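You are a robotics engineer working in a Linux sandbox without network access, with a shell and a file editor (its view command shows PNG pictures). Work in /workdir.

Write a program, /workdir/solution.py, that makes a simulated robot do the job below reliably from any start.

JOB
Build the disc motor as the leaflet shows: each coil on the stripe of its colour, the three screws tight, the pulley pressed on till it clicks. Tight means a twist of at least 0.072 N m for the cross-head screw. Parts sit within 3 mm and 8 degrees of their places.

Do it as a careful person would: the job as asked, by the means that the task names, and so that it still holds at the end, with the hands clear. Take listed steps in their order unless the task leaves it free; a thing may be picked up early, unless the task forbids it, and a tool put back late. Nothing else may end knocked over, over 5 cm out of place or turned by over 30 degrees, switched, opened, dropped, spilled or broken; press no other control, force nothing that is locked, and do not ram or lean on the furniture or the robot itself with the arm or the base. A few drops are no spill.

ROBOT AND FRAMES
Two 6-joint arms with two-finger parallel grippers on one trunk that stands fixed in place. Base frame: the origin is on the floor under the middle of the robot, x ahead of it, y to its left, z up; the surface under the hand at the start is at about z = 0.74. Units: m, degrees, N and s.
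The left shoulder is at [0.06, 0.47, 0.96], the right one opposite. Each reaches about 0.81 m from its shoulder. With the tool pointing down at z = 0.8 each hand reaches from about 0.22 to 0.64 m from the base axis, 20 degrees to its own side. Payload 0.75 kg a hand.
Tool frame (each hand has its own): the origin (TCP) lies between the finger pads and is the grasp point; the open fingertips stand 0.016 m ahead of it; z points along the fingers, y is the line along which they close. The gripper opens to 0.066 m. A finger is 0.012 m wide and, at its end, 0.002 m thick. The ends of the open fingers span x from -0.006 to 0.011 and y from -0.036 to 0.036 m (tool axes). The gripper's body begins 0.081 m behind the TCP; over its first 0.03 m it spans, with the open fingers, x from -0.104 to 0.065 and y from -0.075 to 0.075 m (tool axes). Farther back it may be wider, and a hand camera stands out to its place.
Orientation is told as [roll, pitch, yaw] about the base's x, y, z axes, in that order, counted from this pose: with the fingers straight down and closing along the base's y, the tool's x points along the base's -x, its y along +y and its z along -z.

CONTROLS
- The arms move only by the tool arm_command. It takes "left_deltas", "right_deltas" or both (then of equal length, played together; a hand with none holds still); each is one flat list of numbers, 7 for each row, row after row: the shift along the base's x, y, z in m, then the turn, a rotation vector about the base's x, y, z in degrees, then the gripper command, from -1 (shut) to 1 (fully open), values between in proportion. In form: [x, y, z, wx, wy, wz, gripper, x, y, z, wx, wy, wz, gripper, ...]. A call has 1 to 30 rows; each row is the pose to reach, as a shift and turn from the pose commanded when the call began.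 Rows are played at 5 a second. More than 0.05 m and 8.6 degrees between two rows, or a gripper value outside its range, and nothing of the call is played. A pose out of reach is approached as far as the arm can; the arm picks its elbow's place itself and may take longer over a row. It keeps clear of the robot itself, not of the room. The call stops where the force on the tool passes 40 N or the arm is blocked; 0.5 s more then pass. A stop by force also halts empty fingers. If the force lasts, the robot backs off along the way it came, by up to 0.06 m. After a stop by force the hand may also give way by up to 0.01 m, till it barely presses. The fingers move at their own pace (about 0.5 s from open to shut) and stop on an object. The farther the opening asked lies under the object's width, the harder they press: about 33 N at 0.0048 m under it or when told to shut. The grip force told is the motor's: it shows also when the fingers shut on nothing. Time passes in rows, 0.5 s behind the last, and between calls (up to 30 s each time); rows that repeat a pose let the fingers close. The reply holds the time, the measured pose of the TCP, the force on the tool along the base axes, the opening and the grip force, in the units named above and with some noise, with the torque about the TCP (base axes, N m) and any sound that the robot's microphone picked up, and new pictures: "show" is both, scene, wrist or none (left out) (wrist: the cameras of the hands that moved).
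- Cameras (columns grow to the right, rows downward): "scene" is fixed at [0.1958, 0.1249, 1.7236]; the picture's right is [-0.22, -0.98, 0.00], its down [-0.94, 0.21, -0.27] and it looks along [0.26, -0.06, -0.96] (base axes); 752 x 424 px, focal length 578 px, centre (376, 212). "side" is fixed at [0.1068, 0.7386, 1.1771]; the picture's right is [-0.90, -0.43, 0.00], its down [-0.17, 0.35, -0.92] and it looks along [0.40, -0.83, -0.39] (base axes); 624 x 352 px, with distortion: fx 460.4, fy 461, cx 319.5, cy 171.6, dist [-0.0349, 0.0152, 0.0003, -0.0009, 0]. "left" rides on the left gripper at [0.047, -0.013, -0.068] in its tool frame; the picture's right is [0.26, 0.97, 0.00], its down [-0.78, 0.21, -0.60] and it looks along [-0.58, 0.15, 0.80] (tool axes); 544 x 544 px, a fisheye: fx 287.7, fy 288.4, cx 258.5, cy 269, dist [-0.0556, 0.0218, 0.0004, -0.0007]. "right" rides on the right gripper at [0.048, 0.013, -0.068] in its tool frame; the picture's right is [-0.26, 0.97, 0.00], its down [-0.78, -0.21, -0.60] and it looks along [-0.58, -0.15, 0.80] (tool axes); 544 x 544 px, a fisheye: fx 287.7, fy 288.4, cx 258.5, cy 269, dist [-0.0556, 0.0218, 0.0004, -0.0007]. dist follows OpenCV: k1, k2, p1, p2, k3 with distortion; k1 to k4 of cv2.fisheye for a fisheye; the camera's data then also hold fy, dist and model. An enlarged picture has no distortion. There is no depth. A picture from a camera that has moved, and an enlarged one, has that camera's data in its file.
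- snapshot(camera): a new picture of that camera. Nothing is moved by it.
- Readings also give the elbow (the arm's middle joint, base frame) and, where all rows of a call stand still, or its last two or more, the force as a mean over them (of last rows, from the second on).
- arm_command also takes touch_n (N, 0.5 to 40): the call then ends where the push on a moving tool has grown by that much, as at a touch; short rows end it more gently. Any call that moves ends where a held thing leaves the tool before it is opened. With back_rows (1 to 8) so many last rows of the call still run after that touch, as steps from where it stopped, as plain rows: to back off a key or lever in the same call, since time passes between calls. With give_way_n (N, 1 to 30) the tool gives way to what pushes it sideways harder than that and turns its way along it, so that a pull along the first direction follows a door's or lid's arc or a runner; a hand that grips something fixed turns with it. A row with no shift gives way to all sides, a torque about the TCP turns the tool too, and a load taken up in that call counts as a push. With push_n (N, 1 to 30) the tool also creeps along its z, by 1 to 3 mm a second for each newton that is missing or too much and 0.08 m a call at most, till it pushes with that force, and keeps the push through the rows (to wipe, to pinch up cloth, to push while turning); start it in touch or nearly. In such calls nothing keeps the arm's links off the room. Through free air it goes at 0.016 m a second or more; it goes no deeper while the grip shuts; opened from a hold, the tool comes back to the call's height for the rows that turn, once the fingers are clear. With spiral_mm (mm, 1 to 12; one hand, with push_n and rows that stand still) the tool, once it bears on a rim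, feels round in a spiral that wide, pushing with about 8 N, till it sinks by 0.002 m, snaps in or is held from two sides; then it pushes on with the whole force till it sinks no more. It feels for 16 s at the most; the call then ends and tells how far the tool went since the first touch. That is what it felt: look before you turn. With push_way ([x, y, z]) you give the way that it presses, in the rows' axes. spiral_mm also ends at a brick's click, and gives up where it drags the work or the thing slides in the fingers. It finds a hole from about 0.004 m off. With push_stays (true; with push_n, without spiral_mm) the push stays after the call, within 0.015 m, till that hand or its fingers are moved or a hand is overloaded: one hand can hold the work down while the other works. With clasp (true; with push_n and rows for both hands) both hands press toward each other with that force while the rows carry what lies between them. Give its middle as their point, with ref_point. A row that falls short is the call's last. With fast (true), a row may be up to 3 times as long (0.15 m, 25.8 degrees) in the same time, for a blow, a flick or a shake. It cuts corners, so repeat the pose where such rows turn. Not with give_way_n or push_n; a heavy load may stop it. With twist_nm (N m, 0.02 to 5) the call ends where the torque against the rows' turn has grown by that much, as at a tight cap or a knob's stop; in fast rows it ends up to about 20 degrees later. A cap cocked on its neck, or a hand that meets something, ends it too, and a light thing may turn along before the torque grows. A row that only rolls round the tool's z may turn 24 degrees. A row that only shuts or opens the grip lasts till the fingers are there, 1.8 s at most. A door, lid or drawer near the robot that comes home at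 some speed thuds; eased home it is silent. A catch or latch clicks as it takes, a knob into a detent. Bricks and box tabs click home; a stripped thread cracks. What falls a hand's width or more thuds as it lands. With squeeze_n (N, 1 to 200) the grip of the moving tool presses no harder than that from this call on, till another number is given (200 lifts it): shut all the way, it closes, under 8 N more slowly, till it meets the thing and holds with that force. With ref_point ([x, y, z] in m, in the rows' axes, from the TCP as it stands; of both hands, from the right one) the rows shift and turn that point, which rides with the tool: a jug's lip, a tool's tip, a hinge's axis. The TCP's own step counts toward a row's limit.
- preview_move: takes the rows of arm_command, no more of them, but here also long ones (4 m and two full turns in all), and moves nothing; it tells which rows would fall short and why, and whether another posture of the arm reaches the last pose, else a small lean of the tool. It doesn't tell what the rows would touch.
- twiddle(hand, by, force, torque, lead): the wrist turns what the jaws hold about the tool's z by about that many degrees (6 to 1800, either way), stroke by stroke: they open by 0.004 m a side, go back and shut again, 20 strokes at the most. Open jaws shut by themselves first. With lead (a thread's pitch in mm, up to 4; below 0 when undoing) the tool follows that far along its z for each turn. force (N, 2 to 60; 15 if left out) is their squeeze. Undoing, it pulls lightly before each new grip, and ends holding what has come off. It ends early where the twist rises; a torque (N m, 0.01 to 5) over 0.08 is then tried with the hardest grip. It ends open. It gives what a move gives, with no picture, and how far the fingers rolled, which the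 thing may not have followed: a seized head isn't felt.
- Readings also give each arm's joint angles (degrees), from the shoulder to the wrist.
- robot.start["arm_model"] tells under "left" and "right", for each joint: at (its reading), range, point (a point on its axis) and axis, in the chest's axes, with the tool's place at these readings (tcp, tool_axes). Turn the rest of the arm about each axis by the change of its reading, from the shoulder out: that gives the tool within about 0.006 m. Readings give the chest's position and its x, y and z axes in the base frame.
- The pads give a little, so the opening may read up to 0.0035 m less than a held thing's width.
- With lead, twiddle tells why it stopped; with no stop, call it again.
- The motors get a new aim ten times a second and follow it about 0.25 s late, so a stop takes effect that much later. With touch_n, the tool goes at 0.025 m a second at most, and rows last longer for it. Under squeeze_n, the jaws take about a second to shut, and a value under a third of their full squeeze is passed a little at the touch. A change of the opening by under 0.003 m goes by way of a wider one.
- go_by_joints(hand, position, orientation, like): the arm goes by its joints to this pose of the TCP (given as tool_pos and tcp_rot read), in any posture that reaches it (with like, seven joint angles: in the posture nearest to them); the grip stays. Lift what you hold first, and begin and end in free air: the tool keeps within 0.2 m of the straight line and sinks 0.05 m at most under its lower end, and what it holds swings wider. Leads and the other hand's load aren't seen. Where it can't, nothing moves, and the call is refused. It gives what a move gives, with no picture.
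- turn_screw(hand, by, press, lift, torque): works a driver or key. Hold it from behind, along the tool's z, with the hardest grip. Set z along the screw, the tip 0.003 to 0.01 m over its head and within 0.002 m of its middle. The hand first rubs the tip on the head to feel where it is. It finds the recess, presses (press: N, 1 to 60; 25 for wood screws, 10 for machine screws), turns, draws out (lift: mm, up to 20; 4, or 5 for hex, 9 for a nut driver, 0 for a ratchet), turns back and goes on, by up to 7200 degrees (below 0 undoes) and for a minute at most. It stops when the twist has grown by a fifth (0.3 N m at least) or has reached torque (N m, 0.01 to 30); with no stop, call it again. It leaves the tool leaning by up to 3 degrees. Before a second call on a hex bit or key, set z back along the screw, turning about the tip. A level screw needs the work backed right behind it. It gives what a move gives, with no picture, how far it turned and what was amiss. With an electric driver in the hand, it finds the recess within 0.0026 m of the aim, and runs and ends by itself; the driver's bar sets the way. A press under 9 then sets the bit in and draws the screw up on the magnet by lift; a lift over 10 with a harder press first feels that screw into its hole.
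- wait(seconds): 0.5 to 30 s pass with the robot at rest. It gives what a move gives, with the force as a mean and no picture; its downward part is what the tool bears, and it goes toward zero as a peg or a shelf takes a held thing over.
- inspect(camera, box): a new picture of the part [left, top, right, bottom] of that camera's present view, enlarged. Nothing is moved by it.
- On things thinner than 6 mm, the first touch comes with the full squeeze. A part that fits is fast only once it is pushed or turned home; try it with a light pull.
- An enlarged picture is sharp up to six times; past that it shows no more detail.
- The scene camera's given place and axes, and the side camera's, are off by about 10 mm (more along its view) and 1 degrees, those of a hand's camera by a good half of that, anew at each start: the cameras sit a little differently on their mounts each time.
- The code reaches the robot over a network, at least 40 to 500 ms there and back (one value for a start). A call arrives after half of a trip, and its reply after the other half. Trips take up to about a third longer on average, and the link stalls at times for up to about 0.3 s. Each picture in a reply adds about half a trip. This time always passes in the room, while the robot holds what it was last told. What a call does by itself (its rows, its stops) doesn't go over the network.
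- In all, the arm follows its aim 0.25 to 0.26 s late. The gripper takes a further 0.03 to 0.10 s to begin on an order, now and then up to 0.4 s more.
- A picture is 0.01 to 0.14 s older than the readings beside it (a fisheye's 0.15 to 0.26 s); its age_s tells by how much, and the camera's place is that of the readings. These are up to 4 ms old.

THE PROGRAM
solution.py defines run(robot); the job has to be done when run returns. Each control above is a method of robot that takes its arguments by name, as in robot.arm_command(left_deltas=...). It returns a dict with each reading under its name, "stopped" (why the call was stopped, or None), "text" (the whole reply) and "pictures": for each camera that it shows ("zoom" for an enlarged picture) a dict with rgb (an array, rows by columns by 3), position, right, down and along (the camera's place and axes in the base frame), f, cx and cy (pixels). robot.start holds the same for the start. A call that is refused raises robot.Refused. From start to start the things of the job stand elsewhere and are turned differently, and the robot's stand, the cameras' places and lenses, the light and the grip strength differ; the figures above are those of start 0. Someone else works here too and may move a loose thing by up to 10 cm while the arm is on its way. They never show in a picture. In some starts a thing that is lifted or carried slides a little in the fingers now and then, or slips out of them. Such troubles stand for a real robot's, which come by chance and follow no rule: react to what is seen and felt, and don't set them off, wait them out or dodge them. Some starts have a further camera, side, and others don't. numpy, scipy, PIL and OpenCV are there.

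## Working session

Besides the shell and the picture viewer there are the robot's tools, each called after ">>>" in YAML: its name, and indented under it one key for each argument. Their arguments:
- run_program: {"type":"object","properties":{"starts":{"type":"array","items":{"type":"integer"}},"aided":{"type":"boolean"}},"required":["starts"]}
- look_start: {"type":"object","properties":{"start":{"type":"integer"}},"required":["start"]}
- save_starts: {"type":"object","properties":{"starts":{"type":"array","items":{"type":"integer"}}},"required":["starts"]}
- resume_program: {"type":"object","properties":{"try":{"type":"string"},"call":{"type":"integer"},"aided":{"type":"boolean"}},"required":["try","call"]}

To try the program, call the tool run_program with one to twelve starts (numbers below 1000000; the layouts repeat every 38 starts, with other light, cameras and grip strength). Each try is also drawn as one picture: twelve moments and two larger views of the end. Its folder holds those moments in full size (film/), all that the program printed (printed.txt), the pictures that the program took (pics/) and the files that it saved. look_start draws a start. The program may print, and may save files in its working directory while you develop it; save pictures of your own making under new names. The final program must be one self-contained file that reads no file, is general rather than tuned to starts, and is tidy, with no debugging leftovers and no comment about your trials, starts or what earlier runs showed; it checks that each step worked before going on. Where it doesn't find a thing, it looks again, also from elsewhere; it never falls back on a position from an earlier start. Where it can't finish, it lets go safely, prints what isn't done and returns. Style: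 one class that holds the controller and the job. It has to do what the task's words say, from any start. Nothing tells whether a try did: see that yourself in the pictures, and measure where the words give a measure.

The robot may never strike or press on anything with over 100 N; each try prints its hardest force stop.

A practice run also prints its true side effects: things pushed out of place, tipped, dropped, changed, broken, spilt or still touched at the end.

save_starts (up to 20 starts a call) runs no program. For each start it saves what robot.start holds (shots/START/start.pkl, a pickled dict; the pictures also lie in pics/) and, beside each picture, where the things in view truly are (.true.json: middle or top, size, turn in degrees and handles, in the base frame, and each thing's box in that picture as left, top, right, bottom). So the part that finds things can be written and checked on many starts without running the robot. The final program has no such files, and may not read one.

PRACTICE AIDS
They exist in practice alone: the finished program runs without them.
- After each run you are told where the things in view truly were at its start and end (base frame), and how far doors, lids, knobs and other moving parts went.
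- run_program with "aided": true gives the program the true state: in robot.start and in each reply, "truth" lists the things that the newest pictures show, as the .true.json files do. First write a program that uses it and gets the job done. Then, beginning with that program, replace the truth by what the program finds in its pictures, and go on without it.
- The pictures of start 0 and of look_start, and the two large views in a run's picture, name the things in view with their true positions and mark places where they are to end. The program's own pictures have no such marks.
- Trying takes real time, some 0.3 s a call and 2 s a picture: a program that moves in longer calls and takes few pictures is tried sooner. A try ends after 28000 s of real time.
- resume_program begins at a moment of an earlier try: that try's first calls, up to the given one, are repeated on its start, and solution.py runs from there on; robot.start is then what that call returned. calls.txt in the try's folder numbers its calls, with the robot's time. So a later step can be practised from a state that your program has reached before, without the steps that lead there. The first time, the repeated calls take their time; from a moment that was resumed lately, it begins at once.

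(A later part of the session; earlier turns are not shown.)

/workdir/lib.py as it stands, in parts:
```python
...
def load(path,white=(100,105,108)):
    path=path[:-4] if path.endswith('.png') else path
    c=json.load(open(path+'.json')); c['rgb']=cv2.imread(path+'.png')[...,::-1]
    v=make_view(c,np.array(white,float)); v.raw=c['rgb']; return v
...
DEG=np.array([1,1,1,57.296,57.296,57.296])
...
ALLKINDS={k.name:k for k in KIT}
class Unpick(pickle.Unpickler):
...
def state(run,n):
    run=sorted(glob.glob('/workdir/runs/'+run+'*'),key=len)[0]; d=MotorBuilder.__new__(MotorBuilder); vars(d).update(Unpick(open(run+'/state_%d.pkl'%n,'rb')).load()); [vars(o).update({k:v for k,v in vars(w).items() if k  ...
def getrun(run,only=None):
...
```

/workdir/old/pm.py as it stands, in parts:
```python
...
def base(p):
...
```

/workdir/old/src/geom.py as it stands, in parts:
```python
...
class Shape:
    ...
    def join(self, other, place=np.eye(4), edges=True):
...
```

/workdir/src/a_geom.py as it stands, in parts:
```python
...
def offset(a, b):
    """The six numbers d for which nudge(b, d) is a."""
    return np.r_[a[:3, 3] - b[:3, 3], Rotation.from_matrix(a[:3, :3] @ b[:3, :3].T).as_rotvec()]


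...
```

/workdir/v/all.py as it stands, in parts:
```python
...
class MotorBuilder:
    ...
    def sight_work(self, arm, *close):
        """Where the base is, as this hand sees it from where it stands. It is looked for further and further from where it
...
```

```bash
cd /workdir && cat src/o_plan* src/p_take* dev.py xh.py lib.py v/mock.py x14.py
```

```text
    # ------------------------------------------------------------------------------------------------ planning

    def effort(self, arm, tool):
        if tool[2, 2] > -0.3:
            return math.inf
        q = joints_for(arm, tool)
        return strain(q) + (angle(tool[:3, 2], -UP) / 30) ** 2 if freedom(q) > 0 else math.inf

    def crowding(self, tool, gap, obstacles):
        """What it costs that the hand comes near to things at a pose and on its way there."""
        near, least = clearance(self.base, obstacles, tool, gap), np.array([-0.5, 2]) - self.leeway
        if all(near > least):
            near = np.minimum(near, clearance(self.base, obstacles, tool @ pose(None, -UP * 15), gap))
        return (max(0, 3.5 - near[0]) / 1.5) ** 2 + (max(0, 12 - near[1]) / 4) ** 2 if all(near > least) else math.inf

    def seatings(self, slots):
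        """Gives the ways in which an arm can take a part, held so, to one of these slots."""
        def endings(arm, hold):
            ends = [Record(slot=slot, seat=self.base @ slot.seat @ spun(way)) for slot in slots for way in turns(slot.kind)]
            for end in ends:
                end.tool = shifted(end.seat, UP * end.slot.until) @ inv(hold)
                end.cost = self.effort(arm, end.tool)
            return ends
        return endings

    def reach(self, arm, point, tilt):
        rot = tool_axes(heading(point - arm.shoulder), tilt)
        return self.effort(arm, pose(rot, point - rot @ TIP))

    def free_spots(self, thing, seat, arm):
        """Places with room to set a thing down, and what it costs for this arm to take it on from there to a seat."""
        kind, obstacles = thing.kind, self.obstacles([thing])
        points = apply(self.base, grid_of(np.arange(-145, 100, 20), np.arange(-380, 400, 20), 0)).reshape(-1, 3)
        points[:, 2] = ground(self.base, points)
        foot = 20 if kind is ROTOR else kind.radius
        room = np.minimum(*(cKDTree(some[:, :2]).query(points[:, :2])[0] - size
                            for some, size in ((obstacles, foot), (obstacles[obstacles[:, 2] > BOARD + 15], kind.radius))))
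        free = (room > 14) & (abs(off_board(self.base, points)) > foot + 8)
        seated = {tilt: self.reach(arm, seat + UP * kind.top, tilt) for tilt in (5, 15, 25, 35)}
        spots = [Record(point=point, cost=min(self.reach(arm, point + UP * kind.top * 1.5, tilt) / 2 + min(cost, 12)
                                              for tilt, cost in seated.items()) + (max(0, 40 - spare) / 15) ** 2)
                 for point, spare in zip(points[free], room[free])]
        return [spot for spot in spots if spot.cost < 30 and span(spot.point, thing.at[:3, 3]) > 30]

    def stagings(self, thing, slots, taker):
        """Gives the ways in which an arm can set a part, held so, down where and how the taker can go on with it: upright,
        or lying with its top towards the taker."""
        kind, tables = thing.kind, {}
        spots = self.free_spots(thing, apply(self.base, slots[0].seat[:3, 3]), taker)
        rots = np.array([tool_axes(way, tilt) for way in range(0, 360, 15) for tilt in range(-50, 55, 5)])
        for arm in self.arms:
            tables[arm.hand] = chosen = []
            for spot in sorted(spots, key=lambda spot: spot.cost + min(self.reach(arm, spot.point + UP * kind.top * 1.5, t) for t in (10, 30))):
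                if len(chosen) < 5 and all(span(spot.point, other.point) > 50 for other, _ in chosen):
                    chosen.append((spot, np.array([self.effort(arm, pose(rot, spot.point + UP * (kind.top + 15))) for rot in rots])))

        def endings(arm, hold):
            axes, ends = rots @ hold[:3, 2], []
            tilts = np.degrees(np.arccos(np.clip(abs(axes[:, 2]) if kind.flips else axes[:, 2], -1, 1)))
            for spot, efforts in tables[arm.hand]:
                towards = axes @ unit((taker.shoulder - spot.point) * (1, 1, 0))
                lying = 11 + 6 * (1 - (abs(towards) if kind.flips else towards)) + ((tilts - 90) / 12) ** 2
                outlook = np.where(tilts <= kind.rights, (tilts / 24) ** 2, np.where(kind.lies & (abs(tilts - 90) < 20), lying, np.inf))
                costs = spot.cost + efforts / 2 + outlook
                for k in np.argsort(costs)[:6]:
                    seat = resting(self.base, kind, rots[k] @ hold[:3, :3], spot.point)
                    ends.append(Record(slot=None, seat=seat, tool=shifted(seat, UP) @ inv(hold), cost=costs[k], onward=spot.cost))
            return ends
        return endings

    def ending(self, ends, gap, obstacles):
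        return cheapest(ends, lambda end: self.crowding(end.tool, gap + 5, obstacles), 14)

    def plan(self, thing, endings, pitches, skews=((0, 0),), without=None):
        """The best way to take a thing up and bring it to one of the endings, if there is any."""
        kind, obstacles, options = thing.kind, self.obstacles([thing, without]), []
        for arm, grip, pitch in product(self.arms, kind.grips, range(-pitches, pitches + 1, 5)):
            tools = [thing.at @ spun(way) @ holding(grip, pitch, *skew) for way in turns(kind) for skew in skews]
            efforts = [max(self.effort(arm, shifted(tool, UP * rise)) for rise in kind.rises) for tool in tools]
            takes = [Record(cost=effort / 2 + (14 - play) / 8, tool=tool, opening=grip.width + play + np.max(skews) / 5)
                     for tool, effort in zip(tools, efforts) if effort < 40 for play in (14, 8)]
            if takes:
                hold = right_way_up(kind, inv(holding(grip, pitch)), -UP)
                ends = endings(arm, hold)
                least = min(take.cost for take in takes) + min([end.cost for end in ends] + [math.inf])
                options.append(Record(cost=least + min(abs(pitch) / 40, 1.6) ** 2 + grip.cost, least=least, arm=arm, grip=grip,
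                                      hold=hold, takes=takes, ends=ends, endings=endings, thing=thing))

        def extra(option):
            option.take = cheapest(option.takes, lambda take: self.crowding(take.tool, take.opening, obstacles), 14 * len(skews))
            if option.take.cost == math.inf:
                return math.inf
            option.end = self.ending(option.ends, option.grip.width, obstacles)
            return option.take.cost + option.end.cost - option.least
        return cheapest(options, extra, 150)

    def relay(self, thing, slots, taker, skews):
        """The best way to bring a thing to a free spot, with the cost of the way on from there."""
        kind = thing.kind
        plan = self.plan(thing, self.stagings(thing, slots, taker), 120 if kind.lies else kind.pitches, skews)
        if plan.cost < math.inf:
            there = Record(kind=kind, at=settled(self.base, kind, plan.end.seat))
            onward = self.plan(there, self.seatings(slots), kind.pitches, without=thing).cost
            plan.cost += min(onward, 25 + plan.end.onward) - plan.end.onward + 2 + 6 * thing.relays + 20 * (kind.rights < 10)
        return plan

    def best_plan(self, thing, slots):
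        """Straight to its slot where that is easy, else by way of a free spot; with a skew grip if nothing else will do."""
        twists = (0, 13, -13, 25, -25) if thing.kind.period else (0, 7)
        for skews in ([(0, 0)], [(14, 0), (-14, 0)], [(26, 0), (-26, 0)], list(product((0, 8, -8, 19, -19, 33, -33), twists))):
            plan = self.plan(thing, self.seatings(slots), thing.kind.pitches, skews)
            if plan.cost > 7:
                plan = min([plan] + [self.relay(thing, slots, arm, skews) for arm in self.arms], key=lambda plan: plan.cost)
            if plan.cost < math.inf:
                break
        return plan

    # ------------------------------------------------------------------------------------------------ taking

    def examine(self, arm, thing):
        """Where a loose part is, as the hand sees it from close by; None if it isn't near where it was."""
        kind, before = thing.kind, thing.at
        view = self.look(arm, before[:3, 3], kind.radius + 16)
        view = view_with(view, screens=np.r_[view.screens, self.known_faces(thing)])
        beside = [at for at in around(before, 3, 3) if span(at[:3, 3], before[:3, 3]) < 10]
        anyhow = [at @ spun(spin) for at in (before, before @ pose(turn(X, 1))) for spin in kind.spins]
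        anyhow += [resting(self.base, kind, rot, before[:3, 3]) for rot in attitudes(kind)]
        found = Record(score=0.0)
        for guesses, reach in (([before @ spun(spin) for spin in kind.spins[:2]], 2), (beside, 0.8), (anyhow, min(kind.blob / 2, 12))):
            other = recognise([view], kind, guesses, reach, thing.views)
            found = other if other.score > found.score + 0.02 else found
            self.note('examine', reach, kind.name, arm.hand, other.score, other.count, (other.at - before)[:3, 3], other.at[:3, 2])
            if found.score > 0.68:
                break
        if found.score < kind.sure:
            return None
        thing.views = thing.views[-4:] + [view]
        return lined_up(kind, right_way_up(kind, found.at, before[:3, 2]), before)

    def widest(self, arm, tool, obstacles, least):
        """The widest opening, of at least so much, for which there is room at a pose."""
        return next((gap for gap in (OPEN, 52, 40) if gap > least and self.room(arm, tool, obstacles, gap) > 5), least)

    def take(self, plan):
        """Picks a part up as planned, unless it turns out to lie otherwise; tells whether it did."""
        arm, thing, kind = plan.arm, plan.thing, plan.thing.kind
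        obstacles, nearest = self.obstacles([thing]), apply(inv(plan.take.tool) @ thing.at, kind.hull.corners)[:, 2].min()
        over = self.backed(arm, plan.take.tool, np.clip(TIP[2] - nearest + 18, 28, 46))
        self.take_turn(arm)
        self.travel(arm, over, self.widest(arm, over, obstacles, plan.take.opening))
        seen = self.examine(arm, thing)
        if seen is None:
            self.misses.append(thing.at)
            self.lose(thing, thing.at)
            return False
        tool, change = seen @ inv(thing.at) @ plan.take.tool, offset(seen, thing.at)
        rest = resting(self.base, kind, seen[:3, :3], seen[:3, 3])
        thing.at = rest if rest[2, 3] > seen[2, 3] - 3 else seen
        spare = min(clearance(self.base, obstacles, shifted(tool, (thing.at - seen)[:3, 3]), plan.take.opening)) + self.leeway
        doubtful = np.linalg.norm(change[:3]) > 10 or np.linalg.norm(change[3:]) > 0.15 or spare < -1.5
        thing.rethinks = (thing.rethinks + 1) * doubtful
        if 0 < thing.rethinks < 3 or spare < -4 or freedom(joints_for(arm, tool)) < -3:
            return False
        point, thing.rethinks = TIP - UP * plan.grip.depth, 0
        self.glide(arm, shifted(tool, UP * 0.5), opening=plan.take.opening)
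        self.settle(arm, point, apply(tool, point), 1.0 if kind is SCREW else 1.5, (-1.6, 1.2), 4)
        self.note(' at grip', (apply(tool_of(arm), point) - apply(tool, point)), offset(tool_of(arm), tool)[3:] * 57.3)
        self.grip(arm, plan.grip.width + 3, 0, squeeze_n=200)
        self.note(' gap', arm.gap, plan.grip.width, self.reply[arm.hand + '_finger_force'])
        if arm.gap < 0.6 * plan.grip.width:
            self.grip(arm, plan.take.opening)
            self.glide(arm, over, 18)
            raise RuntimeError("the fingers missed the %s" % kind.name)
        arm.held, arm.hold = thing, shifted(plan.hold, (inv(tool_of(arm)) @ tool)[:3, 3] * (1, 0, 1))
        thing.at = lined_up(kind, right_way_up(kind, thing.at, (tool @ plan.hold)[:3, 2]), tool @ plan.hold)
        self.glide(arm, true_tool(arm, self.lifted(arm, tool_of(arm), tool[2, 3] + max(30, *kind.rises))))
        self.note(' gap', arm.gap, plan.grip.width)
        return True

    def sight_hold(self, arm, nearby=None):
        """Measures how the hand holds its part, in a close view that it gives back. Faces nearby may hide some of it."""
        kind = arm.held.kind
        close = self.look(arm, apply(tool_of(arm), arm.hold[:3, 3]), kind.radius + 6)
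        view = close if nearby is None else view_with(close, screens=np.r_[close.screens, nearby])
        pivot = pose(None, TIP - UP * 3)
        near = [(0, 0, 0), (4, 0, 1.5), (-4, 0, 1.5), (4, 0, -1.5), (-4, 0, -1.5), (12, 0, 0), (-12, 0, 0)]
        for moves in (near, list(product((0, -15, 15, -35, 35, -60, 60), (0, -4, 4), (0, -5, 5, 10)))):
            guesses = [view.tool @ pivot @ pose(turn(Y, pitch), (x, 0, z)) @ inv(pivot) @ arm.hold for pitch, x, z in moves]
            firm = firmness((2, 0.7, 2), np.array((2, 4, 2)) * (1 if moves is near else 2.5), view.tool[:3, :3])
            found = best_fit(kind.shape, guesses, [view], firm, (3, 1.6, 0.9) if moves is near else (4, 3, 2, 1.4, 0.9), 400)
            self.note(' hold', found.score, found.count, offset(inv(view.tool) @ found.at, arm.hold) * DEG)
            if found.score > 0.5:
                break
        if found.score > 0.3:
            arm.hold = inv(view.tool) @ found.at
        return close

import pickle, time, traceback, sys, copy, os
np.set_printoptions(precision=2, suppress=True, linewidth=200)
DEG = np.array([1, 1, 1, 57.296, 57.296, 57.296])
ALLKINDS = {k.name: k for k in KIT}


class Pick(pickle.Pickler):
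    def persistent_id(self, o):
        if isinstance(o, Record) and 'grips' in vars(o) and ALLKINDS.get(o.name) is o: return ('kind', o.name)
        if isinstance(o, np.ndarray) and o.ndim == 3 and o.shape[2] == 3 and o.dtype == np.float32 and o.shape[0] > 100:
            return ('rgb', cv2.imencode('.jpg', o.round().astype('u1'), [1, 95])[1].tobytes())


class Unpick(pickle.Unpickler):
    def persistent_load(self, p):
        return ALLKINDS[p[1]] if p[0] == 'kind' else cv2.imdecode(np.frombuffer(p[1], 'u1'), 1).astype(np.float32)


class Dev(MotorBuilder):
    def __init__(self, robot):
        self.n, self.notes, self.shots, self.calls, self.t = 0, open('notes.txt', 'w'), [], [], 0
        self.pic0 = {k: v for k, v in robot.start.get('pictures', {}).items()}
        if RESUME:
            self.robot = robot
            vars(self).update(Unpick(open(RESUME, 'rb')).load())
            robot.start['pictures'] = pickle.load(open(RESUME.rsplit('/', 1)[0] + '/pic0.pkl', 'rb'))
            self.pic0 = robot.start['pictures']; self.shots = []; self.calls = []
            self.relink()
        else:
            MotorBuilder.__init__(self, robot)
        pickle.dump(self.pic0, open('pic0.pkl', 'wb'))

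    def relink(self):
        for old, new in zip(sum(self.steps, []), sum(leaflet_steps(self.stripes), [])):
            vars(old).update({k: v for k, v in vars(new).items() if k not in ('thing', 'fast', 'cross', 'bitten', 'turned', 'run') or k not in vars(old)})
        fresh = MotorBuilder.__new__(MotorBuilder)
        for k, v in EXTRA.items(): vars(self).setdefault(k, v)

    def note(self, *a):
        print('%d t%.0f' % (self.n, self.t), *[round(float(x), 2) if isinstance(x, (float, np.floating)) else x for x in a], file=self.notes, flush=True)

    def truths(self):
        return [(t['yaw'], t['centre']) for t in self.reply.get('truth', []) if ('head screw' in t['name'] or 'driver' in t['name']) and t['centre'][2] > 0.8]

    def call(self, name, **k):
        try:
            r = MotorBuilder.call(self, name, **k)
        except self.robot.Refused as e:
            self.note('REFUSED', name, e); raise
        self.n += 1; self.t = r.get('time_s', self.t); self.reply = {a: b for a, b in r.items() if a != 'pictures'}
        self.calls.append((self.n, name, k, self.reply, [a.aim for a in self.arms]))
        odd = [l for l in r['text'].split('\n') if any(w in l for w in ('sound', 'hear', 'click', 'thud', 'crack'))]
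        if r.get('stopped') or odd:
            self.note('STOP/SOUND', name, r.get('stopped'), odd)
        return r

    def look(self, arm, *a, **k):
        v = MotorBuilder.look(self, arm, *a, **k)
        v.n = self.n; v.held = arm.held and arm.held.kind.name; v.hold = arm.hold; v.why = sys._getframe(1).f_code.co_name
        self.shots.append({**{k: x for k, x in vars(v).items() if k not in ('rgb', 'arm')}, 'hand': arm.hand}); return v

    def advance(self, slots):
        self.checkpoint()
        try:
            return MotorBuilder.advance(self, slots)
        except Exception as e:
            self.note('SETBACK', repr(e), traceback.format_exc() if not isinstance(e, RuntimeError) else ''); raise
        finally:
            if os.path.exists('/workdir/STOP') or time.time() > self.until: raise KeyboardInterrupt('stopped by hand')

    def checkpoint(self, tag=''):
        state = {k: v for k, v in vars(self).items() if k not in ('robot', 'notes', 'shots', 'calls', 'pic0', 'until')}
        Pick(open('state_%d.pkl' % self.n, 'wb')).dump(state); self.note('CHECKPOINT', tag)

    def dump(self):
        Pick(open('log.pkl', 'wb')).dump(dict(shots=self.shots, calls=self.calls, base=self.base, arms=self.arms, things=self.things, stripes=self.stripes, steps=self.steps))


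EXTRA = {}


def run(robot):
    d = Dev(robot); t0, c0 = time.time(), time.process_time(); d.until = t0 + 1e9
    try:
        experiment(d)
    except BaseException:
        d.note('CRASH', traceback.format_exc()); print(traceback.format_exc().strip().split('\n')[-1])
    d.dump(); print('real %.0f cpu %.0f robot %.0f calls %d' % (time.time() - t0, time.process_time() - c0, d.t, d.n))


def start_of(d):
    p = np.array(d.robot.start['left_tool_pos'])
    return next((int(s) for s in os.listdir('/workdir/shots') if np.abs(np.array(pickle.load(open('/workdir/shots/%s/start.pkl' % s, 'rb'))['left_tool_pos']) - p).max() < 6e-4), -1)


def steps(d, which, minutes=1e5):
    d.until = time.time() + 60 * minutes
    if not RESUME: d.take_stock(d.survey())
    for k in which: d.complete(d.steps[k])
    d.checkpoint('end'); d.withdraw()


import os
os.environ.setdefault('OMP_NUM_THREADS','1'); os.environ.setdefault('OPENBLAS_NUM_THREADS','1')
import glob,json,pickle,sys,time
_s=''.join(open(_f).read() for _f in sorted(glob.glob('/workdir/src/[a-y]_*.py'))); open('/workdir/v/all.py','w').write(_s); exec(compile(_s,'/workdir/v/all.py','exec'))
np.set_printoptions(precision=2,suppress=True,linewidth=170)
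def load(path,white=(100,105,108)):
    path=path[:-4] if path.endswith('.png') else path
    c=json.load(open(path+'.json')); c['rgb']=cv2.imread(path+'.png')[...,::-1]
    v=make_view(c,np.array(white,float)); v.raw=c['rgb']; return v
def draw(v,shape,at,img=None,sc=1,gamma=1):
    if img is None: img=cv2.resize(((getattr(v,'raw',v.rgb)[...,::-1]/255.)**gamma*255).astype('u1'),None,fx=sc,fy=sc,interpolation=cv2.INTER_CUBIC)
    t=trace(shape,at,v,3,1500)
    if t:
      for p,s in zip(t.pixels,pulls(t,at,1.)[0].max(1)):
        cv2.circle(img,tuple((((p+.5)*sc-.5)*16).astype(int)),10,(0,255,0) if s>0.3 else (255,0,255),-1,cv2.LINE_AA,4)
    return img
def crop(v,shape,at,size=300,half=None,gamma=.7,centre=None):
    p=project(v,apply(at,shape.ends[:,0])); c=(p.max(0)+p.min(0))/2 if centre is None else project(v,centre); h=half or max(20,(p.max(0)-p.min(0)).max()*.7)
    sc=size/2/h; M=np.array([[sc,0,size/2-c[0]*sc],[0,sc,size/2-c[1]*sc]])
    img=cv2.warpAffine(((getattr(v,'raw',v.rgb)[...,::-1]/255.)**gamma*255).astype('u1'),M,(size,size),flags=cv2.INTER_CUBIC)
    t=trace(shape,at,v,3,500)
    if t:
      for q,s in zip(t.pixels,pulls(t,at,1.)[0].max(1)):
        cv2.circle(img,tuple(((M@np.r_[q,1])*16).astype(int)),9,(0,255,0) if s>0.3 else (255,0,255),-1,cv2.LINE_AA,4)
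    return img
def tile(ims,cols,path='/workdir/v/a.png',labels=None):
    ims=[i.copy() for i in ims]
    for i,l in zip(ims,labels or []): cv2.putText(i,str(l),(3,14),0,.45,(0,255,255),1,cv2.LINE_AA)
    ims+=[np.zeros_like(ims[0])]*(-len(ims)%cols)
    cv2.imwrite(path,np.vstack([np.hstack(ims[i:i+cols]) for i in range(0,len(ims),cols)]))
DEG=np.array([1,1,1,57.296,57.296,57.296])
def bundle(build,p,fixed,groups,searches=(8,5,3,3),firm=firmness(20,10),wd=0.3):
    """groups: list of [views, pose]; fits the dimensions p"""
    names=[k for k in p if k not in fixed]; p=dict(p); n=len(names); poses=[g[1] for g in groups]
    for srch in searches:
        s=build(p); poses=[fit(s,a,g[0],firm,(srch,),600,g[1]).at for a,g in zip(poses,groups)]
        D=[(build({**p,k:p[k]+0.01}).ends-s.ends)/0.01 for k in names]
        N=n+6*len(groups); x=np.zeros(N); T=[]
        for i,(g,a) in enumerate(zip(groups,poses)):
            for v in g[0]:
                t=trace(s,a,v,srch,600)
                if not t: continue
                S=slopes(t,a); J=np.zeros((len(S),N)); J[:,n+6*i:n+6*i+6]=S
                for j,d in enumerate(D): J[:,j]=(((d[t.edge,0]*(1-t.share[:,None])+d[t.edge,1]*t.share[:,None])@a[:3,:3].T)*S[:,:3]).sum(1)
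                T.append((t,J))
        for sp in np.geomspace(srch/2,0.8,8):
            H=np.zeros((N,N)); H[:n,:n]=np.eye(n)*wd; H[n:,n:]=np.kron(np.eye(len(groups)),firm); g=-H@x
            for t,J in T:
                m=t.found-(J@x)[:,None]; pu=t.strength*np.exp(-.5*(m/sp)**2); to=pu.sum(1); W=J.T/(to+.15)/sp**2
                H+=W*to@J; g+=W@(pu*m).sum(1)
            x+=np.linalg.solve(H,g)
        for j,k in enumerate(names): p[k]+=x[j]
        poses=[nudge(a,x[n+6*i:n+6*i+6]) for i,a in enumerate(poses)]
    sd=np.sqrt(np.diag(np.linalg.inv(H)))
    print(' '.join(f'{k}={p[k]:.2f}({sd[j]:.2f})' for j,k in enumerate(names)))
    return p,poses

ALLKINDS={k.name:k for k in KIT}
class Unpick(pickle.Unpickler):
    def persistent_load(self,p): return ALLKINDS[p[1]] if p[0]=='kind' else cv2.imdecode(np.frombuffer(p[1],'u1'),1).astype(np.float32)
def state(run,n):
    run=sorted(glob.glob('/workdir/runs/'+run+'*'),key=len)[0]; d=MotorBuilder.__new__(MotorBuilder); vars(d).update(Unpick(open(run+'/state_%d.pkl'%n,'rb')).load()); [vars(o).update({k:v for k,v in vars(w).items() if k not in ('thing','fast','cross','bitten','turned','run') or k not in vars(o)}) for o,w in zip(sum(d.steps,[]),sum(leaflet_steps(d.stripes),[]))]; d.note=lambda *a:print(*[round(float(x),2) if isinstance(x,(float,np.floating)) else x for x in a]); return d
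def getrun(run,only=None):
    run=sorted(glob.glob('/workdir/runs/'+run+'*'),key=len)[0]; L=Record(**Unpick(open(run+'/log.pkl','rb')).load()); L.dir=run
    files=[f for f in sorted(glob.glob(run+'/pics/*.png'),key=lambda f:int(f.split('/')[-1].split('_')[0])) if '/000_' not in f]
    L.views=[]
    for s,f in zip(L.shots,files[len(files)-len(L.shots):]):
        if only and s['n'] not in only: continue
        v=Record(**s); v.raw=cv2.imread(f)[...,::-1]; v.rgb=cv2.GaussianBlur(v.raw.astype(np.float32),(0,0),.8); v.file=f
        v.arm=[a for a in L.arms if a.hand==s['hand']][0]; L.views.append(v)
    return L
def truth(start):
    T=[]
    for f in sorted(glob.glob(f'/workdir/shots/{start}/pics/*.true.json')):
        J=json.load(open(f))
        for t in (J if isinstance(J,list) else J.get('things',[])):
            if not any(t['name']==u['name'] and t['centre']==u['centre'] for u in T): T.append(t)
    return T
def base_of(start):
    T=truth(start)
    for key,d in (('board',(-30,0)),('plate',(41,-190)),('screwdriver',(-115,-239))):
        for t in T:
            if key in t['name']: return np.array([t['centre'][0]*1000-d[0],t['centre'][1]*1000-d[1],749])
def plot(series,size=(330,260),title=''):
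    im=np.full((size[1],size[0],3),255,'u1'); A=np.concatenate([np.c_[x,y] for x,y in series]); lo,hi=A.min(0),A.max(0); hi=np.maximum(hi,lo+1e-6)
    f=lambda p:((p-lo)/(hi-lo)*(size[0]-50,-(size[1]-45))+(40,size[1]-20))
    for (x,y),c in zip(series,[(200,0,0),(0,0,200),(0,140,0),(0,140,200),(140,0,140),(0,0,0)]*9):
        P=f(np.c_[x,y]).astype(np.int32); cv2.polylines(im,[P],False,c,1,cv2.LINE_AA); [cv2.circle(im,tuple(map(int,p)),2,c,-1) for p in P]
    for t,p in (('%.2f'%lo[0],(35,size[1]-4)),('%.2f'%hi[0],(size[0]-45,size[1]-4)),('%.2f'%lo[1],(0,size[1]-20)),('%.2f'%hi[1],(0,30)),(title,(60,14))): cv2.putText(im,t,p,0,.4,(0,0,0),1,cv2.LINE_AA)
    return im
KINDS=(('red coil', COILS[RED]), ('yellow coil', COILS[YELLOW]), ('blue coil', COILS[BLUE]), ('bearing', BEARING), ('sleeve', SLEEVE),('pulley', PULLEY), ('head screw', SCREW), ('rotor', ROTOR), ('plate', PLATE))
def true_parts(start):
    b=base_of(start); out=[]
    for t in truth(start):
        k=next((k for key,k in KINDS if key in t['name']),None)
        if k: out.append(Record(kind=k,c=np.array(t['centre'])*1000-b,yaw=t['yaw'],tilt=t['tilt']))
    return out
SET=(1,5,8,9,13,14,16,19,21,22)
"""Smoke test: an ideal robot, and vision that believes its guesses.  mock.py RUN STATE [final]"""
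exec(open('/workdir/lib.py').read())
import traceback
run,n=sys.argv[1],int(sys.argv[2]); d=state(run,n); quiet=len(sys.argv)<4
folder=sorted(glob.glob('/workdir/runs/'+run+'*'),key=len)[0]
pic0=pickle.load(open(folder+'/pic0.pkl','rb'))
vars(d).update({k:v for k,v in dict(leeway=0.0).items() if k not in vars(d)})
for old,new in zip(sum(d.steps,[]),sum(leaflet_steps(d.stripes),[])): vars(old).update({k:v for k,v in vars(new).items() if k not in ('thing','fast','cross','bitten','turned')})
class Mock:
    class Refused(Exception): pass
    def __init__(s): s.start=dict(pictures=pic0); s.pose={a.hand:a.aim.copy() for a in d.arms}; s.open={a.hand:66. for a in d.arms}; s.t=0; s.calls=0; s.pics=0
    def reply(s,**k):
        r=dict(stopped=None,text='a click' if WHERE[0]=='press' else '',time_s=s.t,**k); s.calls+=1
        for a in d.arms:
            h=a.hand; q=joints(a,s.pose[h]); q=q-(joints(a,aim_for(a,q))-q); T=frames(a,q)[0]
            r.update({h+'_tool_pos':T[:3,3]/1000,h+'_tcp_rot':Rotation.from_matrix(T[:3,:3]@FINGERS_DOWN).as_euler('xyz',degrees=True),h+'_finger_gap':max(s.open[h],WIDTH[0])/1000,h+'_wrist_force':[0,0,0],h+'_wrist_torque':[0,0,0],h+'_finger_force':0})
        return r
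    def arm_command(s,left_deltas=None,right_deltas=None,**k):
        h='left' if left_deltas else 'right'; rows=np.reshape(left_deltas or right_deltas,(-1,7)); json.dumps([left_deltas,right_deltas,k]); assert 1<=len(rows)<=30
        assert np.linalg.norm(np.diff(np.r_[np.zeros((1,3)),rows[:,:3]],axis=0),axis=1).max()<0.05
        s.pose[h]=nudge(s.pose[h],np.r_[rows[-1,:3]*1000,np.radians(rows[-1,3:6])]); s.open[h]=(rows[-1,6]+1)*33; s.t+=len(rows)*.2+.8
        return s.reply()
    def go_by_joints(s,hand,position,orientation):
        s.pose[hand]=pose(Rotation.from_euler('xyz',orientation,degrees=True).as_matrix()@FINGERS_DOWN,np.array(position)*1000); return s.reply()
    def picture(s,camera):
        a=[a for a in d.arms if a.hand==camera][0]; T=a.read@a.camera; s.pics+=1; s.t+=.5
        return {**pic0[camera],'position':T[:3,3]/1000,'right':T[:3,0],'down':T[:3,1],'along':T[:3,2]}
    def snapshot(s,camera): return s.reply(pictures={camera:s.picture(camera)})
    def inspect(s,camera,box): json.dumps(box); return s.reply(pictures={'zoom':s.picture(camera)})
WHERE,WIDTH,CROSS=[''],[9.],[0.]
def fit(shape,guess,views,firm,searches,count=200,prior=None): return Record(at=guess,score=0.8,count=300,info=np.eye(6))
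def likeness(*a): return 0.8
def strip_support(*a): return 0.
def cross_angle(*a): return wrap(CROSS[0],90)
def wrapm(name,before):
    f=getattr(MotorBuilder,name)
    def g(self,*a,**k):
        before(*a,**k); WHERE[0]=name; r=f(self,*a,**k); WHERE[0]=''; return r
    setattr(MotorBuilder,name,g)
wrapm('take',lambda p:WIDTH.__setitem__(0,p.grip.width-1)); wrapm('run_down',lambda *a:WIDTH.__setitem__(0,8.)); wrapm('press',lambda *a:0); wrapm('twist',lambda *a:CROSS.__setitem__(0,CROSS[0]-25))
call=MotorBuilder.call
def call2(self,name,**k): self.reply=call(self,name,**k); return self.reply
MotorBuilder.call=call2; MotorBuilder.truths=lambda s:''
adv=MotorBuilder.advance
def adv2(self,slots):
    try: adv(self,slots)
    except Exception as e:
        if not isinstance(e,RuntimeError): traceback.print_exc(); sys.exit()
        raise
MotorBuilder.advance=adv2
if quiet: d.note=lambda *a:print(*a) if 'PLAN' in str(a[0]) and os.environ.get('P') else None
d.robot=Mock(); t0=time.process_time()
for k in eval(os.environ.get('STEPS','range(8)')): d.complete(d.steps[k]); print('step',k,'robot %.0f calls %d pics %d cpu %.0f'%(d.robot.t,d.robot.calls,d.robot.pics,time.process_time()-t0),flush=True)
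d.withdraw()


def experiment(d):
    steps(d, range(8), 170)
```

```bash
cd /workdir && cat v/r4.py v/r7.py; ls -d runs/034*; grep -h ' work' runs/034*/notes.txt | awk '{print $4,$5,$6}' | python3 -c "
import sys,numpy as np
A=np.array([[float(x) for x in l.split()] for l in sys.stdin if len(l.split())==3 and '[' not in l])
print(len(A)); print(np.percentile(A,[0,1,2,5,10,25,50,75],axis=0))"; grep -h ' work' runs/034_start26/notes.txt | head -20
```

```text
# multi-start base tracking on the pictures taken after the board was shoved
exec(open('/workdir/lib.py').read())
import re
def wide(d,view,grid,yaws,searches,count,shift,deg):
    shape=joined(d.frame(),fixtures_shape(),surface(d.fitted_faces(np.eye(4))))
    guesses=[shifted(d.base,(x,y,0))@spun(w) for x,y,w in product(grid,grid,yaws)]
    rough=best_fit(shape,guesses,[view],firmness((shift,shift,1.5),(0.4,0.4,deg)),searches,count)
    return rough,fit(d.frame(),rough.at,[d.covered(view,rough.at)],firmness(1,0.3),(2,1.1),700)
for s in eval(sys.argv[1]):
    run='034_start%d'%s; notes=open('/workdir/runs/%s/notes.txt'%run).read().split('\n'); best={}
    for l in notes:
        w=l.split()
        if len(w)>4 and w[2]=='work': best[int(w[0])]=max(best.get(int(w[0]),0),float(w[4]))
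    bad=[n for n in best if 0<best[n]<0.45][:3]
    if not bad: continue
    L=getrun(run,bad); cps=sorted(int(re.findall(r'state_(\d+)',f)[0]) for f in glob.glob(L.dir+'/state_*'))
    for v in L.views:
        d=state(run,max(c for c in cps if c<v.n)); v.arm=[a for a in d.arms if a.hand==v.hand][0]
        for args in (((-28,-14,0,14,28),(0,),(10,7,5,4,2.5),600,8,4),((-28,-14,0,14,28),(-9,0,9),(10,7,5,4,2.5),500,8,4),((-42,-28,-14,0,14,28,42),(-18,-9,0,9,18),(10,7,6,5,4,2.5),400,8,4)):
            t=time.time(); r,f=wide(d,v,*args)
            print(s,v.n,'was %.2f'%best[v.n],'now %.2f %.2f'%(r.score,f.score),f.count,offset(f.at,d.base)*DEG,'%.1fs'%(time.time()-t),flush=True)
exec(open('/workdir/lib.py').read())
def build(p): return lathe([(p['r0'],-48),(p['r'],p['top']),(p['mouth'],p['top']),(p['hole'],p['top']-p['deep']),(p['hole'],-20)],PLAIN,24,quiet=(0,4))
p=dict(r0=14.2,r=14.2,top=-3.2,mouth=5.2,hole=3.6,deep=1.6)
groups=[];ims=[]
for s,n,cp in ((27,733,681),(35,778,720),(33,926,867),(34,1668,1608),(30,1214,1169)):
    run='034_start%d'%s; L=getrun(run,[n]); v=L.views[0]; d=state(run,cp)
    v.screens=np.r_[v.screens,apply(v.tool@v.hold,DRIVER.shape.faces)]
    g=(-8,0,8); f=best_fit(build(p),[shifted(d.base@HOLDER.seat,(x,y,0)) for x,y in product(g,g)],[v],firmness((6,6,0.6),0.3),(5,3,1.5,1,0.8),400)
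    print(s,f.score,f.count,offset(f.at,d.base@HOLDER.seat)*DEG); groups.append([[v],f.at])
p,poses=bundle(build,p,('r',),groups,(5,4,3,3),firmness((4,4,1.5),0.3))
for g,a in zip(groups,poses):
    print(offset(a,g[1])*DEG); ims.append(crop(g[0][0],build(p),a,300))
tile(ims,5)
runs/034_start26
runs/034_start27
runs/034_start28
runs/034_start29
runs/034_start30
runs/034_start31
runs/034_start32
runs/034_start33
runs/034_start34
runs/034_start35
runs/034_start36
runs/034_start37
381
[[1.00e-01 0.00e+00 0.00e+00]
 [1.30e-01 0.00e+00 0.00e+00]
 [1.62e-01 0.00e+00 0.00e+00]
 [2.40e-01 0.00e+00 0.00e+00]
 [3.00e-01 1.90e-01 1.73e+02]
 [6.00e-01 5.70e-01 3.60e+02]
 [6.80e-01 7.00e-01 4.99e+02]
 [7.20e-01 7.60e-01 6.93e+02]]
46 t114  work 0.65 0.7 985 [0.43 0.27 0.1  0.09 0.04 0.04]
53 t121  work 0.66 0.63 907 [ 1.21  0.94  0.15  0.03 -0.   -0.23]
59 t126  work 0.66 0.69 929 [0.66 0.18 0.28 0.06 0.02 0.04]
70 t138  work 0.67 0.66 913 [ 0.74  0.3   0.23  0.2  -0.12  0.07]
90 t175  work 0.69 0.74 1025 [ 0.35  0.5  -0.13 -0.07 -0.04  0.2 ]
113 t212  work 0.67 0.7 947 [ 0.27 -0.1  -0.21  0.12  0.21 -0.06]
154 t294  work 0.68 0.71 816 [ 0.53  0.98  0.   -0.22 -0.05  0.12]
194 t367  work 0.64 0.56 824 [-0.13  0.79 -0.62 -0.19  0.33 -0.01]
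194 t367  work 0.64 0.56 825 [-0.13  0.79 -0.61 -0.19  0.33 -0.01]
235 t440  work 0.65 0.64 475 [-0.33  0.72 -0.16  0.2   0.   -0.52]
259 t477  work 0.66 0.53 554 [ 0.24  0.56  1.12  0.07  0.15 -0.23]
259 t477  work 0.67 0.53 558 [ 0.24  0.56  1.13  0.08  0.16 -0.23]
283 t518  work 0.62 0.6 630 [ 0.81  2.25  0.38 -0.01  0.02  0.34]
306 t559  work 0.68 0.7 510 [ 0.36  1.21 -0.16  0.14  0.23  0.37]
332 t595  work 0.7 0.72 422 [ 0.47  1.1   0.38 -0.15  0.07  0.25]
352 t626  work 0.66 0.62 582 [ 0.1   0.59  0.02 -0.02  0.21  0.38]
373 t659  work 0.63 0.57 629 [ 0.4   1.05 -0.14 -0.03  0.04  0.01]
373 t659  work 0.63 0.57 629 [ 0.41  1.05 -0.14 -0.04  0.04  0.01]
398 t692  work 0.6 0.53 562 [ 1.55  2.14  0.68  0.23 -0.06 -0.25]
398 t692  work 0.6 0.53 562 [ 1.53  2.15  0.69  0.23 -0.06 -0.26]
```

```bash
cd /workdir && cat > v/w1.py <<'EOF'
# replay the new sight_work on the stored pictures
exec(open('/workdir/lib.py').read())
import re
for s in eval(sys.argv[1]):
    run='034_start%d'%s; folder='/workdir/runs/'+run
    log=Record(**Unpick(open(folder+'/log.pkl','rb')).load()); shots=log.shots
    ns=[(sh['n'],shots[i-1]['n'] if shots[i-1]['why']=='sight_hold' and sh['n']-shots[i-1]['n']==1 else None) for i,sh in enumerate(shots) if sh['why']=='sight_work'][:int(sys.argv[2])]
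    del log
    cps=sorted(int(re.findall(r'state_(\d+)',f)[0]) for f in glob.glob(folder+'/state_*'))
    L=getrun(run,[n for p in ns for n in p]); V={v.n:v for v in L.views}; last=None
    for n,c in ns:
        cp=max(k for k in cps if k<n)
        d=state(run,cp); v=V[n]; arm=[a for a in d.arms if a.hand==v.hand][0]
        if abs(np.linalg.det(d.base[:3,:3])-1)>1e-3: print(s,n,'degenerate'); break
        arm.held=Record(kind=ALLKINDS[v.held]) if v.held else None; arm.hold=v.hold
        for w in (v,V.get(c)):
            if w: w.arm=arm
        notes=[]; d.note=lambda *a:notes.append(a); d.look=lambda *a:v; b0=d.base.copy(); t=time.process_time()
        try: at=d.sight_work(arm,*([V[c]] if c else [])); res=offset(at,b0)*DEG
        except RuntimeError: res='RAISED'
        print(s,n,v.held,' '.join('%.2f/%.2f/%d'%a[1:4] for a in notes),res,'FOLLOW' if np.abs(d.base-b0).max()>1e-6 else '','%.1fs'%(time.process_time()-t),flush=True)
EOF
(timeout 560 python3 v/w1.py "range(26,32)" 45 > v/w1a.txt 2>&1 &) ; timeout 560 python3 v/w1.py "range(32,38)" 45 > v/w1b.txt 2>&1; sleep 5; cat v/w1a.txt v/w1b.txt | wc -l; cat v/w1a.txt v/w1b.txt | grep -E 'FOLLOW|RAISED|degen|/.*/.*/.*/.*/' 
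```

```text
265
26 586 None 0.09/0.10/372 0.13/0.16/363 0.63/0.69/437 [13.28 11.33  2.04  0.19 -0.02 -1.65] FOLLOW 2.4s
28 613 None 0.13/0.16/372 0.20/0.16/362 0.67/0.72/407 [11.65 11.52  1.32 -0.21 -0.07 -1.22] FOLLOW 2.4s
29 658 None 0.24/0.33/407 0.64/0.70/419 [ 6.68  2.64  0.1   0.27  0.11 -0.54] FOLLOW 0.3s
29 766 None 0.68/0.72/415 [4.29 0.16 0.07 0.25 0.08 0.41] FOLLOW 0.2s
29 780 None 0.15/0.14/403 0.30/0.27/403 0.69/0.69/425 [11.79  4.7  -0.07  0.28  0.07 -0.41] FOLLOW 2.4s
30 748 None 0.70/0.76/449 [-0.69  0.06  0.23  0.13  0.18 -1.85] FOLLOW 0.2s
30 790 None 0.24/0.22/456 0.68/0.77/452 [ 4.89 -5.57  0.49  0.18  0.25 -3.12] FOLLOW 0.3s
30 939 None 0.23/0.22/457 0.73/0.76/451 [ 4.38 -5.77  0.26  0.26  0.13 -3.8 ] FOLLOW 0.3s
30 1064 None 0.35/0.48/314 0.65/0.73/314 [ 3.38 -4.27 -0.76  0.13  0.55 -3.95] FOLLOW 0.3s
30 1082 None 0.22/0.27/444 0.66/0.72/446 [ 0.78 -5.75 -0.3  -0.07  0.34 -4.17] FOLLOW 0.3s
30 1178 screwdriver 0.22/0.27/443 0.67/0.71/483 [ 2.73 -4.65 -0.35  0.16  0.49 -4.66] FOLLOW 0.4s
30 1196 screwdriver 0.28/0.32/375 0.63/0.69/369 [ 3.8  -5.31  0.39 -0.1   0.36 -4.87] FOLLOW 0.4s
32 607 None 0.15/0.17/373 0.17/0.16/374 0.64/0.69/385 [12.65  9.54  0.65 -0.04  0.31 -1.43] FOLLOW 2.4s
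33 128 red coil 0.64/0.45/993 0.64/0.45/993 0.65/0.45/995 [1.64 1.08 1.23 0.91 0.12 0.35]  1.6s
33 367 rotor 0.66/0.48/531 0.67/0.48/527 0.67/0.48/527 [ 0.74  1.11 -0.24  0.11  0.03 -0.22]  2.1s
33 602 None 0.21/0.24/213 0.63/0.71/208 [ 4.96  4.25 -0.37 -0.01 -0.39  0.82] FOLLOW 0.3s
33 615 None 0.44/0.71/218 [ 5.05  2.73  0.12 -0.07 -0.23 -0.36] FOLLOW 0.2s
34 912 None 0.65/0.77/384 [ 2.81  3.47  1.18 -0.15  0.18  1.44] FOLLOW 0.2s
34 1117 None 0.44/0.72/386 [ 3.9   3.72  0.55 -0.14 -0.13  2.03] FOLLOW 0.2s
34 1153 None 0.72/0.77/369 [ 0.09  1.35  1.29 -0.15  0.16  2.24] FOLLOW 0.2s
34 1358 None 0.67/0.73/445 [-2.79 -0.59 -0.51 -0.03  0.42  3.04] FOLLOW 0.2s
34 1387 None 0.69/0.72/431 [-1.33  0.36 -0.48 -0.27  0.03  2.8 ] FOLLOW 0.2s
34 1587 None 0.69/0.73/431 [-1.25 -0.45 -0.27 -0.47  0.12  2.08] FOLLOW 0.2s
34 1620 screwdriver 0.71/0.73/457 [-2.32 -1.42  0.95 -0.12  0.39  1.99] FOLLOW 0.2s
34 1638 screwdriver 0.70/0.75/456 [-1.28  0.37  0.04  0.09  0.37  2.04] FOLLOW 0.2s
34 1656 screwdriver 0.75/0.78/325 [-2.32 -0.4  -0.    0.12  0.12  2.1 ] FOLLOW 0.2s
35 621 None 0.72/0.74/374 [ 2.9   3.02  0.79 -0.1  -0.19 -0.22] FOLLOW 0.2s
35 653 None 0.66/0.71/435 [ 3.35  2.91  0.55 -0.28 -0.35 -0.04] FOLLOW 0.2s
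35 729 screwdriver 0.35/0.39/387 0.70/0.72/392 [ 5.12  2.95  0.99 -0.47  0.04 -1.21] FOLLOW 0.3s
35 747 screwdriver 0.41/0.54/395 0.65/0.70/384 [ 4.98  1.88 -0.03 -0.38  0.41 -0.77] FOLLOW 0.3s
35 760 screwdriver 0.58/0.74/377 [ 4.83  2.55  0.03 -0.49 -0.1  -0.33] FOLLOW 0.2s
35 805 bearing 0.49/0.65/608 [ 4.55 -0.79  0.35 -0.1   0.12 -0.82] FOLLOW 0.2s
35 833 pulley 0.60/0.70/485 [ 4.48 -0.51  0.49 -0.15  0.13 -0.8 ] FOLLOW 0.2s
35 847 None 0.58/0.75/356 [ 4.54 -0.66  0.06 -0.1   0.08 -0.86] FOLLOW 0.2s
36 600 degenerate
37 557 degenerate
```

```bash
cd /workdir && cat v/w1a.txt v/w1b.txt | grep -v FOLLOW | grep -E '/.*/.*/' | head -40; grep -h ' work' runs/03[0-3]*/notes.txt | awk '$5<0.5 || $6<150' | head -40
```

```text
26 194 yellow coil 0.63/0.56/823 0.64/0.56/823 [-0.13  0.79 -0.61 -0.19  0.33 -0.01]  0.3s
26 259 blue coil 0.73/0.53/555 0.74/0.53/557 [ 0.25  0.55  1.12  0.07  0.16 -0.23]  0.3s
26 373 screw 0.64/0.57/629 0.63/0.57/629 [ 0.4   1.05 -0.14 -0.04  0.04  0.01]  0.4s
26 398 screw 0.61/0.54/562 0.61/0.53/564 [ 1.53  2.14  0.69  0.23 -0.07 -0.26]  0.4s
28 106 yellow coil 0.71/0.53/902 0.71/0.53/905 [ 1.11  1.05  1.03  0.8  -0.06 -0.12]  0.2s
28 285 blue coil 0.72/0.57/605 0.72/0.57/605 [ 1.81  0.83  0.65 -0.09 -0.37  0.31]  0.3s
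28 397 screw 0.68/0.46/521 0.69/0.51/522 [ 0.92  0.58  2.1   0.23 -0.27 -0.35]  0.4s
30 46 bearing 0.66/0.58/963 0.66/0.58/963 [-0.59  0.49  0.18  0.12  0.39  0.18]  0.2s
30 96 red coil 0.72/0.52/818 0.72/0.52/816 [ 1.01  0.65  0.79  0.22 -0.12  0.13]  0.2s
30 132 red coil 0.66/0.58/897 0.67/0.58/900 [ 0.69 -1.08  2.29 -0.52 -0.37 -0.17]  0.3s
30 155 yellow coil 0.68/0.48/577 0.68/0.49/574 [ 2.11 -0.18 -0.27 -0.16  0.1  -0.11]  0.3s
30 225 yellow coil 0.67/0.52/718 0.67/0.52/718 [ 0.86  0.52  0.58  0.15 -0.04  0.32]  0.3s
30 1215 screwdriver 0.23/0.00/0 0.32/0.00/0 0.81/0.00/0 0.80/0.00/0 RAISED  16.7s
32 406 screw 0.63/0.51/550 0.63/0.51/544 [ 1.33  0.45  0.12  0.72  0.19 -0.55]  0.4s
33 48 bearing 0.70/0.57/861 0.70/0.57/861 [ 0.78  1.27  0.04  0.02  0.2  -0.08]  0.2s
33 128 red coil 0.64/0.45/993 0.64/0.45/993 0.65/0.45/995 [1.64 1.08 1.23 0.91 0.12 0.35]  1.6s
33 367 rotor 0.66/0.48/531 0.67/0.48/527 0.67/0.48/527 [ 0.74  1.11 -0.24  0.11  0.03 -0.22]  2.1s
33 979 bearing 0.70/0.56/534 0.69/0.56/531 [ 1.37 -0.17 -0.57 -0.42  0.16 -0.16]  0.5s
34 478 screw 0.55/0.53/514 0.55/0.54/509 [0.34 0.07 0.02 0.12 0.47 1.  ]  0.4s
34 488 screw 0.58/0.53/510 0.58/0.52/511 [ 0.59 -0.93 -0.95 -0.01  0.03  0.92]  0.4s
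36 251 rotor 0.73/0.57/576 0.74/0.58/576 [ 0.54 -0.27 -0.36 -0.48 -0.31  0.15]  0.3s
96 t249  work 0.89 0.0 0 [ 0.48  0.06  2.04 -0.24 -0.16 -0.  ] [0. 0. 0.]
117 t277  work 0.88 0.0 189 [ 0.17  0.44  0.33 -0.52  0.06  0.08] [0. 0. 0.]
136 t304  work 0.88 0.0 362 [ 0.9   0.86  1.82 -0.22  0.02  0.04] [ 0.  0. -0.]
68 t216  work 0.9 0.0 0 [-0.39  0.6   1.11 -0.26  0.11 -0.17] [0. 0. 0.]
251 t557  work 0.34 0.44 631 [ 5.12  3.48 -2.31  0.27 -0.8  -0.79] [ 2.71  0.12 -0.32]
317 t642  work 0.54 0.72 128 [ 5.48 -0.54  2.18  0.28 -0.01 -0.38] [ 1.05  0.29 -0.08]
185 t360  work 0.64 0.43 598 [ 0.39  0.42 -0.03  0.09 -0.06 -0.01]
185 t360  work 0.63 0.42 596 [ 0.31  0.44  0.01  0.19 -0.04 -0.03]
171 t323  work 0.62 0.47 750 [-0.43 -1.66  1.74 -0.28  0.9   0.19]
171 t323  work 0.62 0.47 750 [-0.43 -1.65  1.75 -0.28  0.9   0.19]
47 t117  work 0.7 0.41 1038 [-0.4  -0.02  0.17  0.23 -0.41  0.62]
47 t117  work 0.7 0.41 1038 [-0.4  -0.03  0.17  0.23 -0.41  0.61]
67 t155  work 0.65 0.4 711 [-0.44 -0.44 -0.78 -0.17  0.05  0.09]
67 t155  work 0.65 0.4 707 [-0.43 -0.46 -0.8  -0.2   0.1   0.05]
371 t625  work 0.55 0.67 58 [ 3.52  0.82 -0.85  0.71 -0.27 -0.15]
129 t366  work 0.6 0.69 146 [-1.12  0.3   0.22 -0.09  0.06 -0.16]
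321 t713  work 0.47 0.57 144 [ 1.04  6.95 -0.79  0.86  0.02  0.4 ]
```

```bash
cd /workdir && grep -H -B6 -A3 '371 t625  work' runs/03[0-3]*/notes.txt | cut -c1-200; grep -h ' work' runs/034*/notes.txt | awk '$6<260 && $6>0' | head -20
```

```text
runs/033_start16/notes.txt-364 t609  twist 37.0 [0.7 0.8 2.5] [-0.2   0.06  0.35] [2.07 1.55 1.95]
runs/033_start16/notes.txt-367 t614  hold 0.67 497 [ 0.4   0.04 -0.32 -0.11  1.   -0.29]
runs/033_start16/notes.txt-368 t614  lug 0.44 290 [ 0.92 -0.43 -1.52]
runs/033_start16/notes.txt-368 t614  head 0.69 114 [-0.19  0.64  0.19] [ 1.68 -0.51 -0.32]
runs/033_start16/notes.txt-368 t614  cross 23.07 34.26 [(-58.0, [0.49, -0.171, 0.809]), (-152.0, [0.394, -0.115, 0.809]), (-127.0, [0.485, -0.175, 0.88])]
runs/033_start16/notes.txt-370 t625  hold 0.7 495 [ 0.11  0.04 -0.06 -0.02 -0.07  0.14]
runs/033_start16/notes.txt:371 t625  work 0.55 0.67 58 [ 3.52  0.82 -0.85  0.71 -0.27 -0.15]
runs/033_start16/notes.txt-373 t628      settle [ 2.06 -0.18  0.95] [0.16 0.   1.43] [ 0.   -0.   -0.21] [1. 1. 1.]
runs/033_start16/notes.txt-373 t628  over True [2.6  0.1  3.68] [-0.15 -0.41 -0.02]
runs/033_start16/notes.txt-374 t630    dip [-1.43 -0.37 -3.84] [-0.7  0.4  0.9]
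416 t860  work 0.71 0.74 212 [ 0.45 -0.08 -0.09  0.14 -0.35 -0.02]
719 t1408  work 0.71 0.75 249 [ 1.44  0.08  0.41 -0.29 -0.19 -0.84]
734 t1434  work 0.8 0.78 147 [ 1.56  0.98  0.04  0.65  0.37 -0.03]
441 t877  work 0.75 0.74 256 [ 0.33  0.41  0.35 -0.39  0.03 -0.25]
572 t1106  work 0.68 0.72 221 [ 0.2  -0.03  0.18 -0.15 -0.49 -0.18]
602 t1160  work 0.26 0.19 224 [ 3.08  1.07 -0.13  0.82 -0.94 -0.63]
602 t1160  work 0.63 0.71 207 [ 4.94  4.29 -0.42 -0.02 -0.37  0.78]
615 t1180  work 0.51 0.71 216 [ 4.98  2.74  0.19 -0.05 -0.15 -0.37]
637 t1218  work 0.69 0.72 211 [ 2.14  1.97 -0.33 -0.21 -0.37 -0.03]
693 t1303  work 0.68 0.71 222 [-0.83  0.83 -0.47 -0.68 -0.47  0.49]
1669 t3082  work 0.55 0.78 207 [-1.45 -2.48  0.95  0.03 -0.54  1.16]
1681 t3097  work 0.57 0.77 172 [-1.11 -2.31  0.71  0.22 -0.76  1.11]
1693 t3112  work 0.61 0.77 173 [-1.24 -1.82  0.4   0.26 -0.42  1.45]
1705 t3127  work 0.58 0.76 182 [-1.18 -2.39  0.68  0.17 -0.55  1.18]
1717 t3142  work 0.6 0.74 193 [-0.78 -1.7   0.25  0.24 -0.33  1.43]
1724 t3150  work 0.59 0.76 242 [-0.68 -2.87  0.6   0.08 -0.48  1.27]
1759 t3197  work 0.61 0.79 218 [-1.12 -2.37  0.61  0.12 -0.42  1.39]
1768 t3208  work 0.56 0.77 172 [-1.52 -2.79  0.65  0.03 -0.52  1.04]
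1778 t3221  work 0.61 0.78 171 [-1.31 -2.08  0.43  0.26 -0.31  1.46]
1790 t3236  work 0.57 0.78 187 [-1.28 -3.03  0.95  0.   -0.53  1.14]
```

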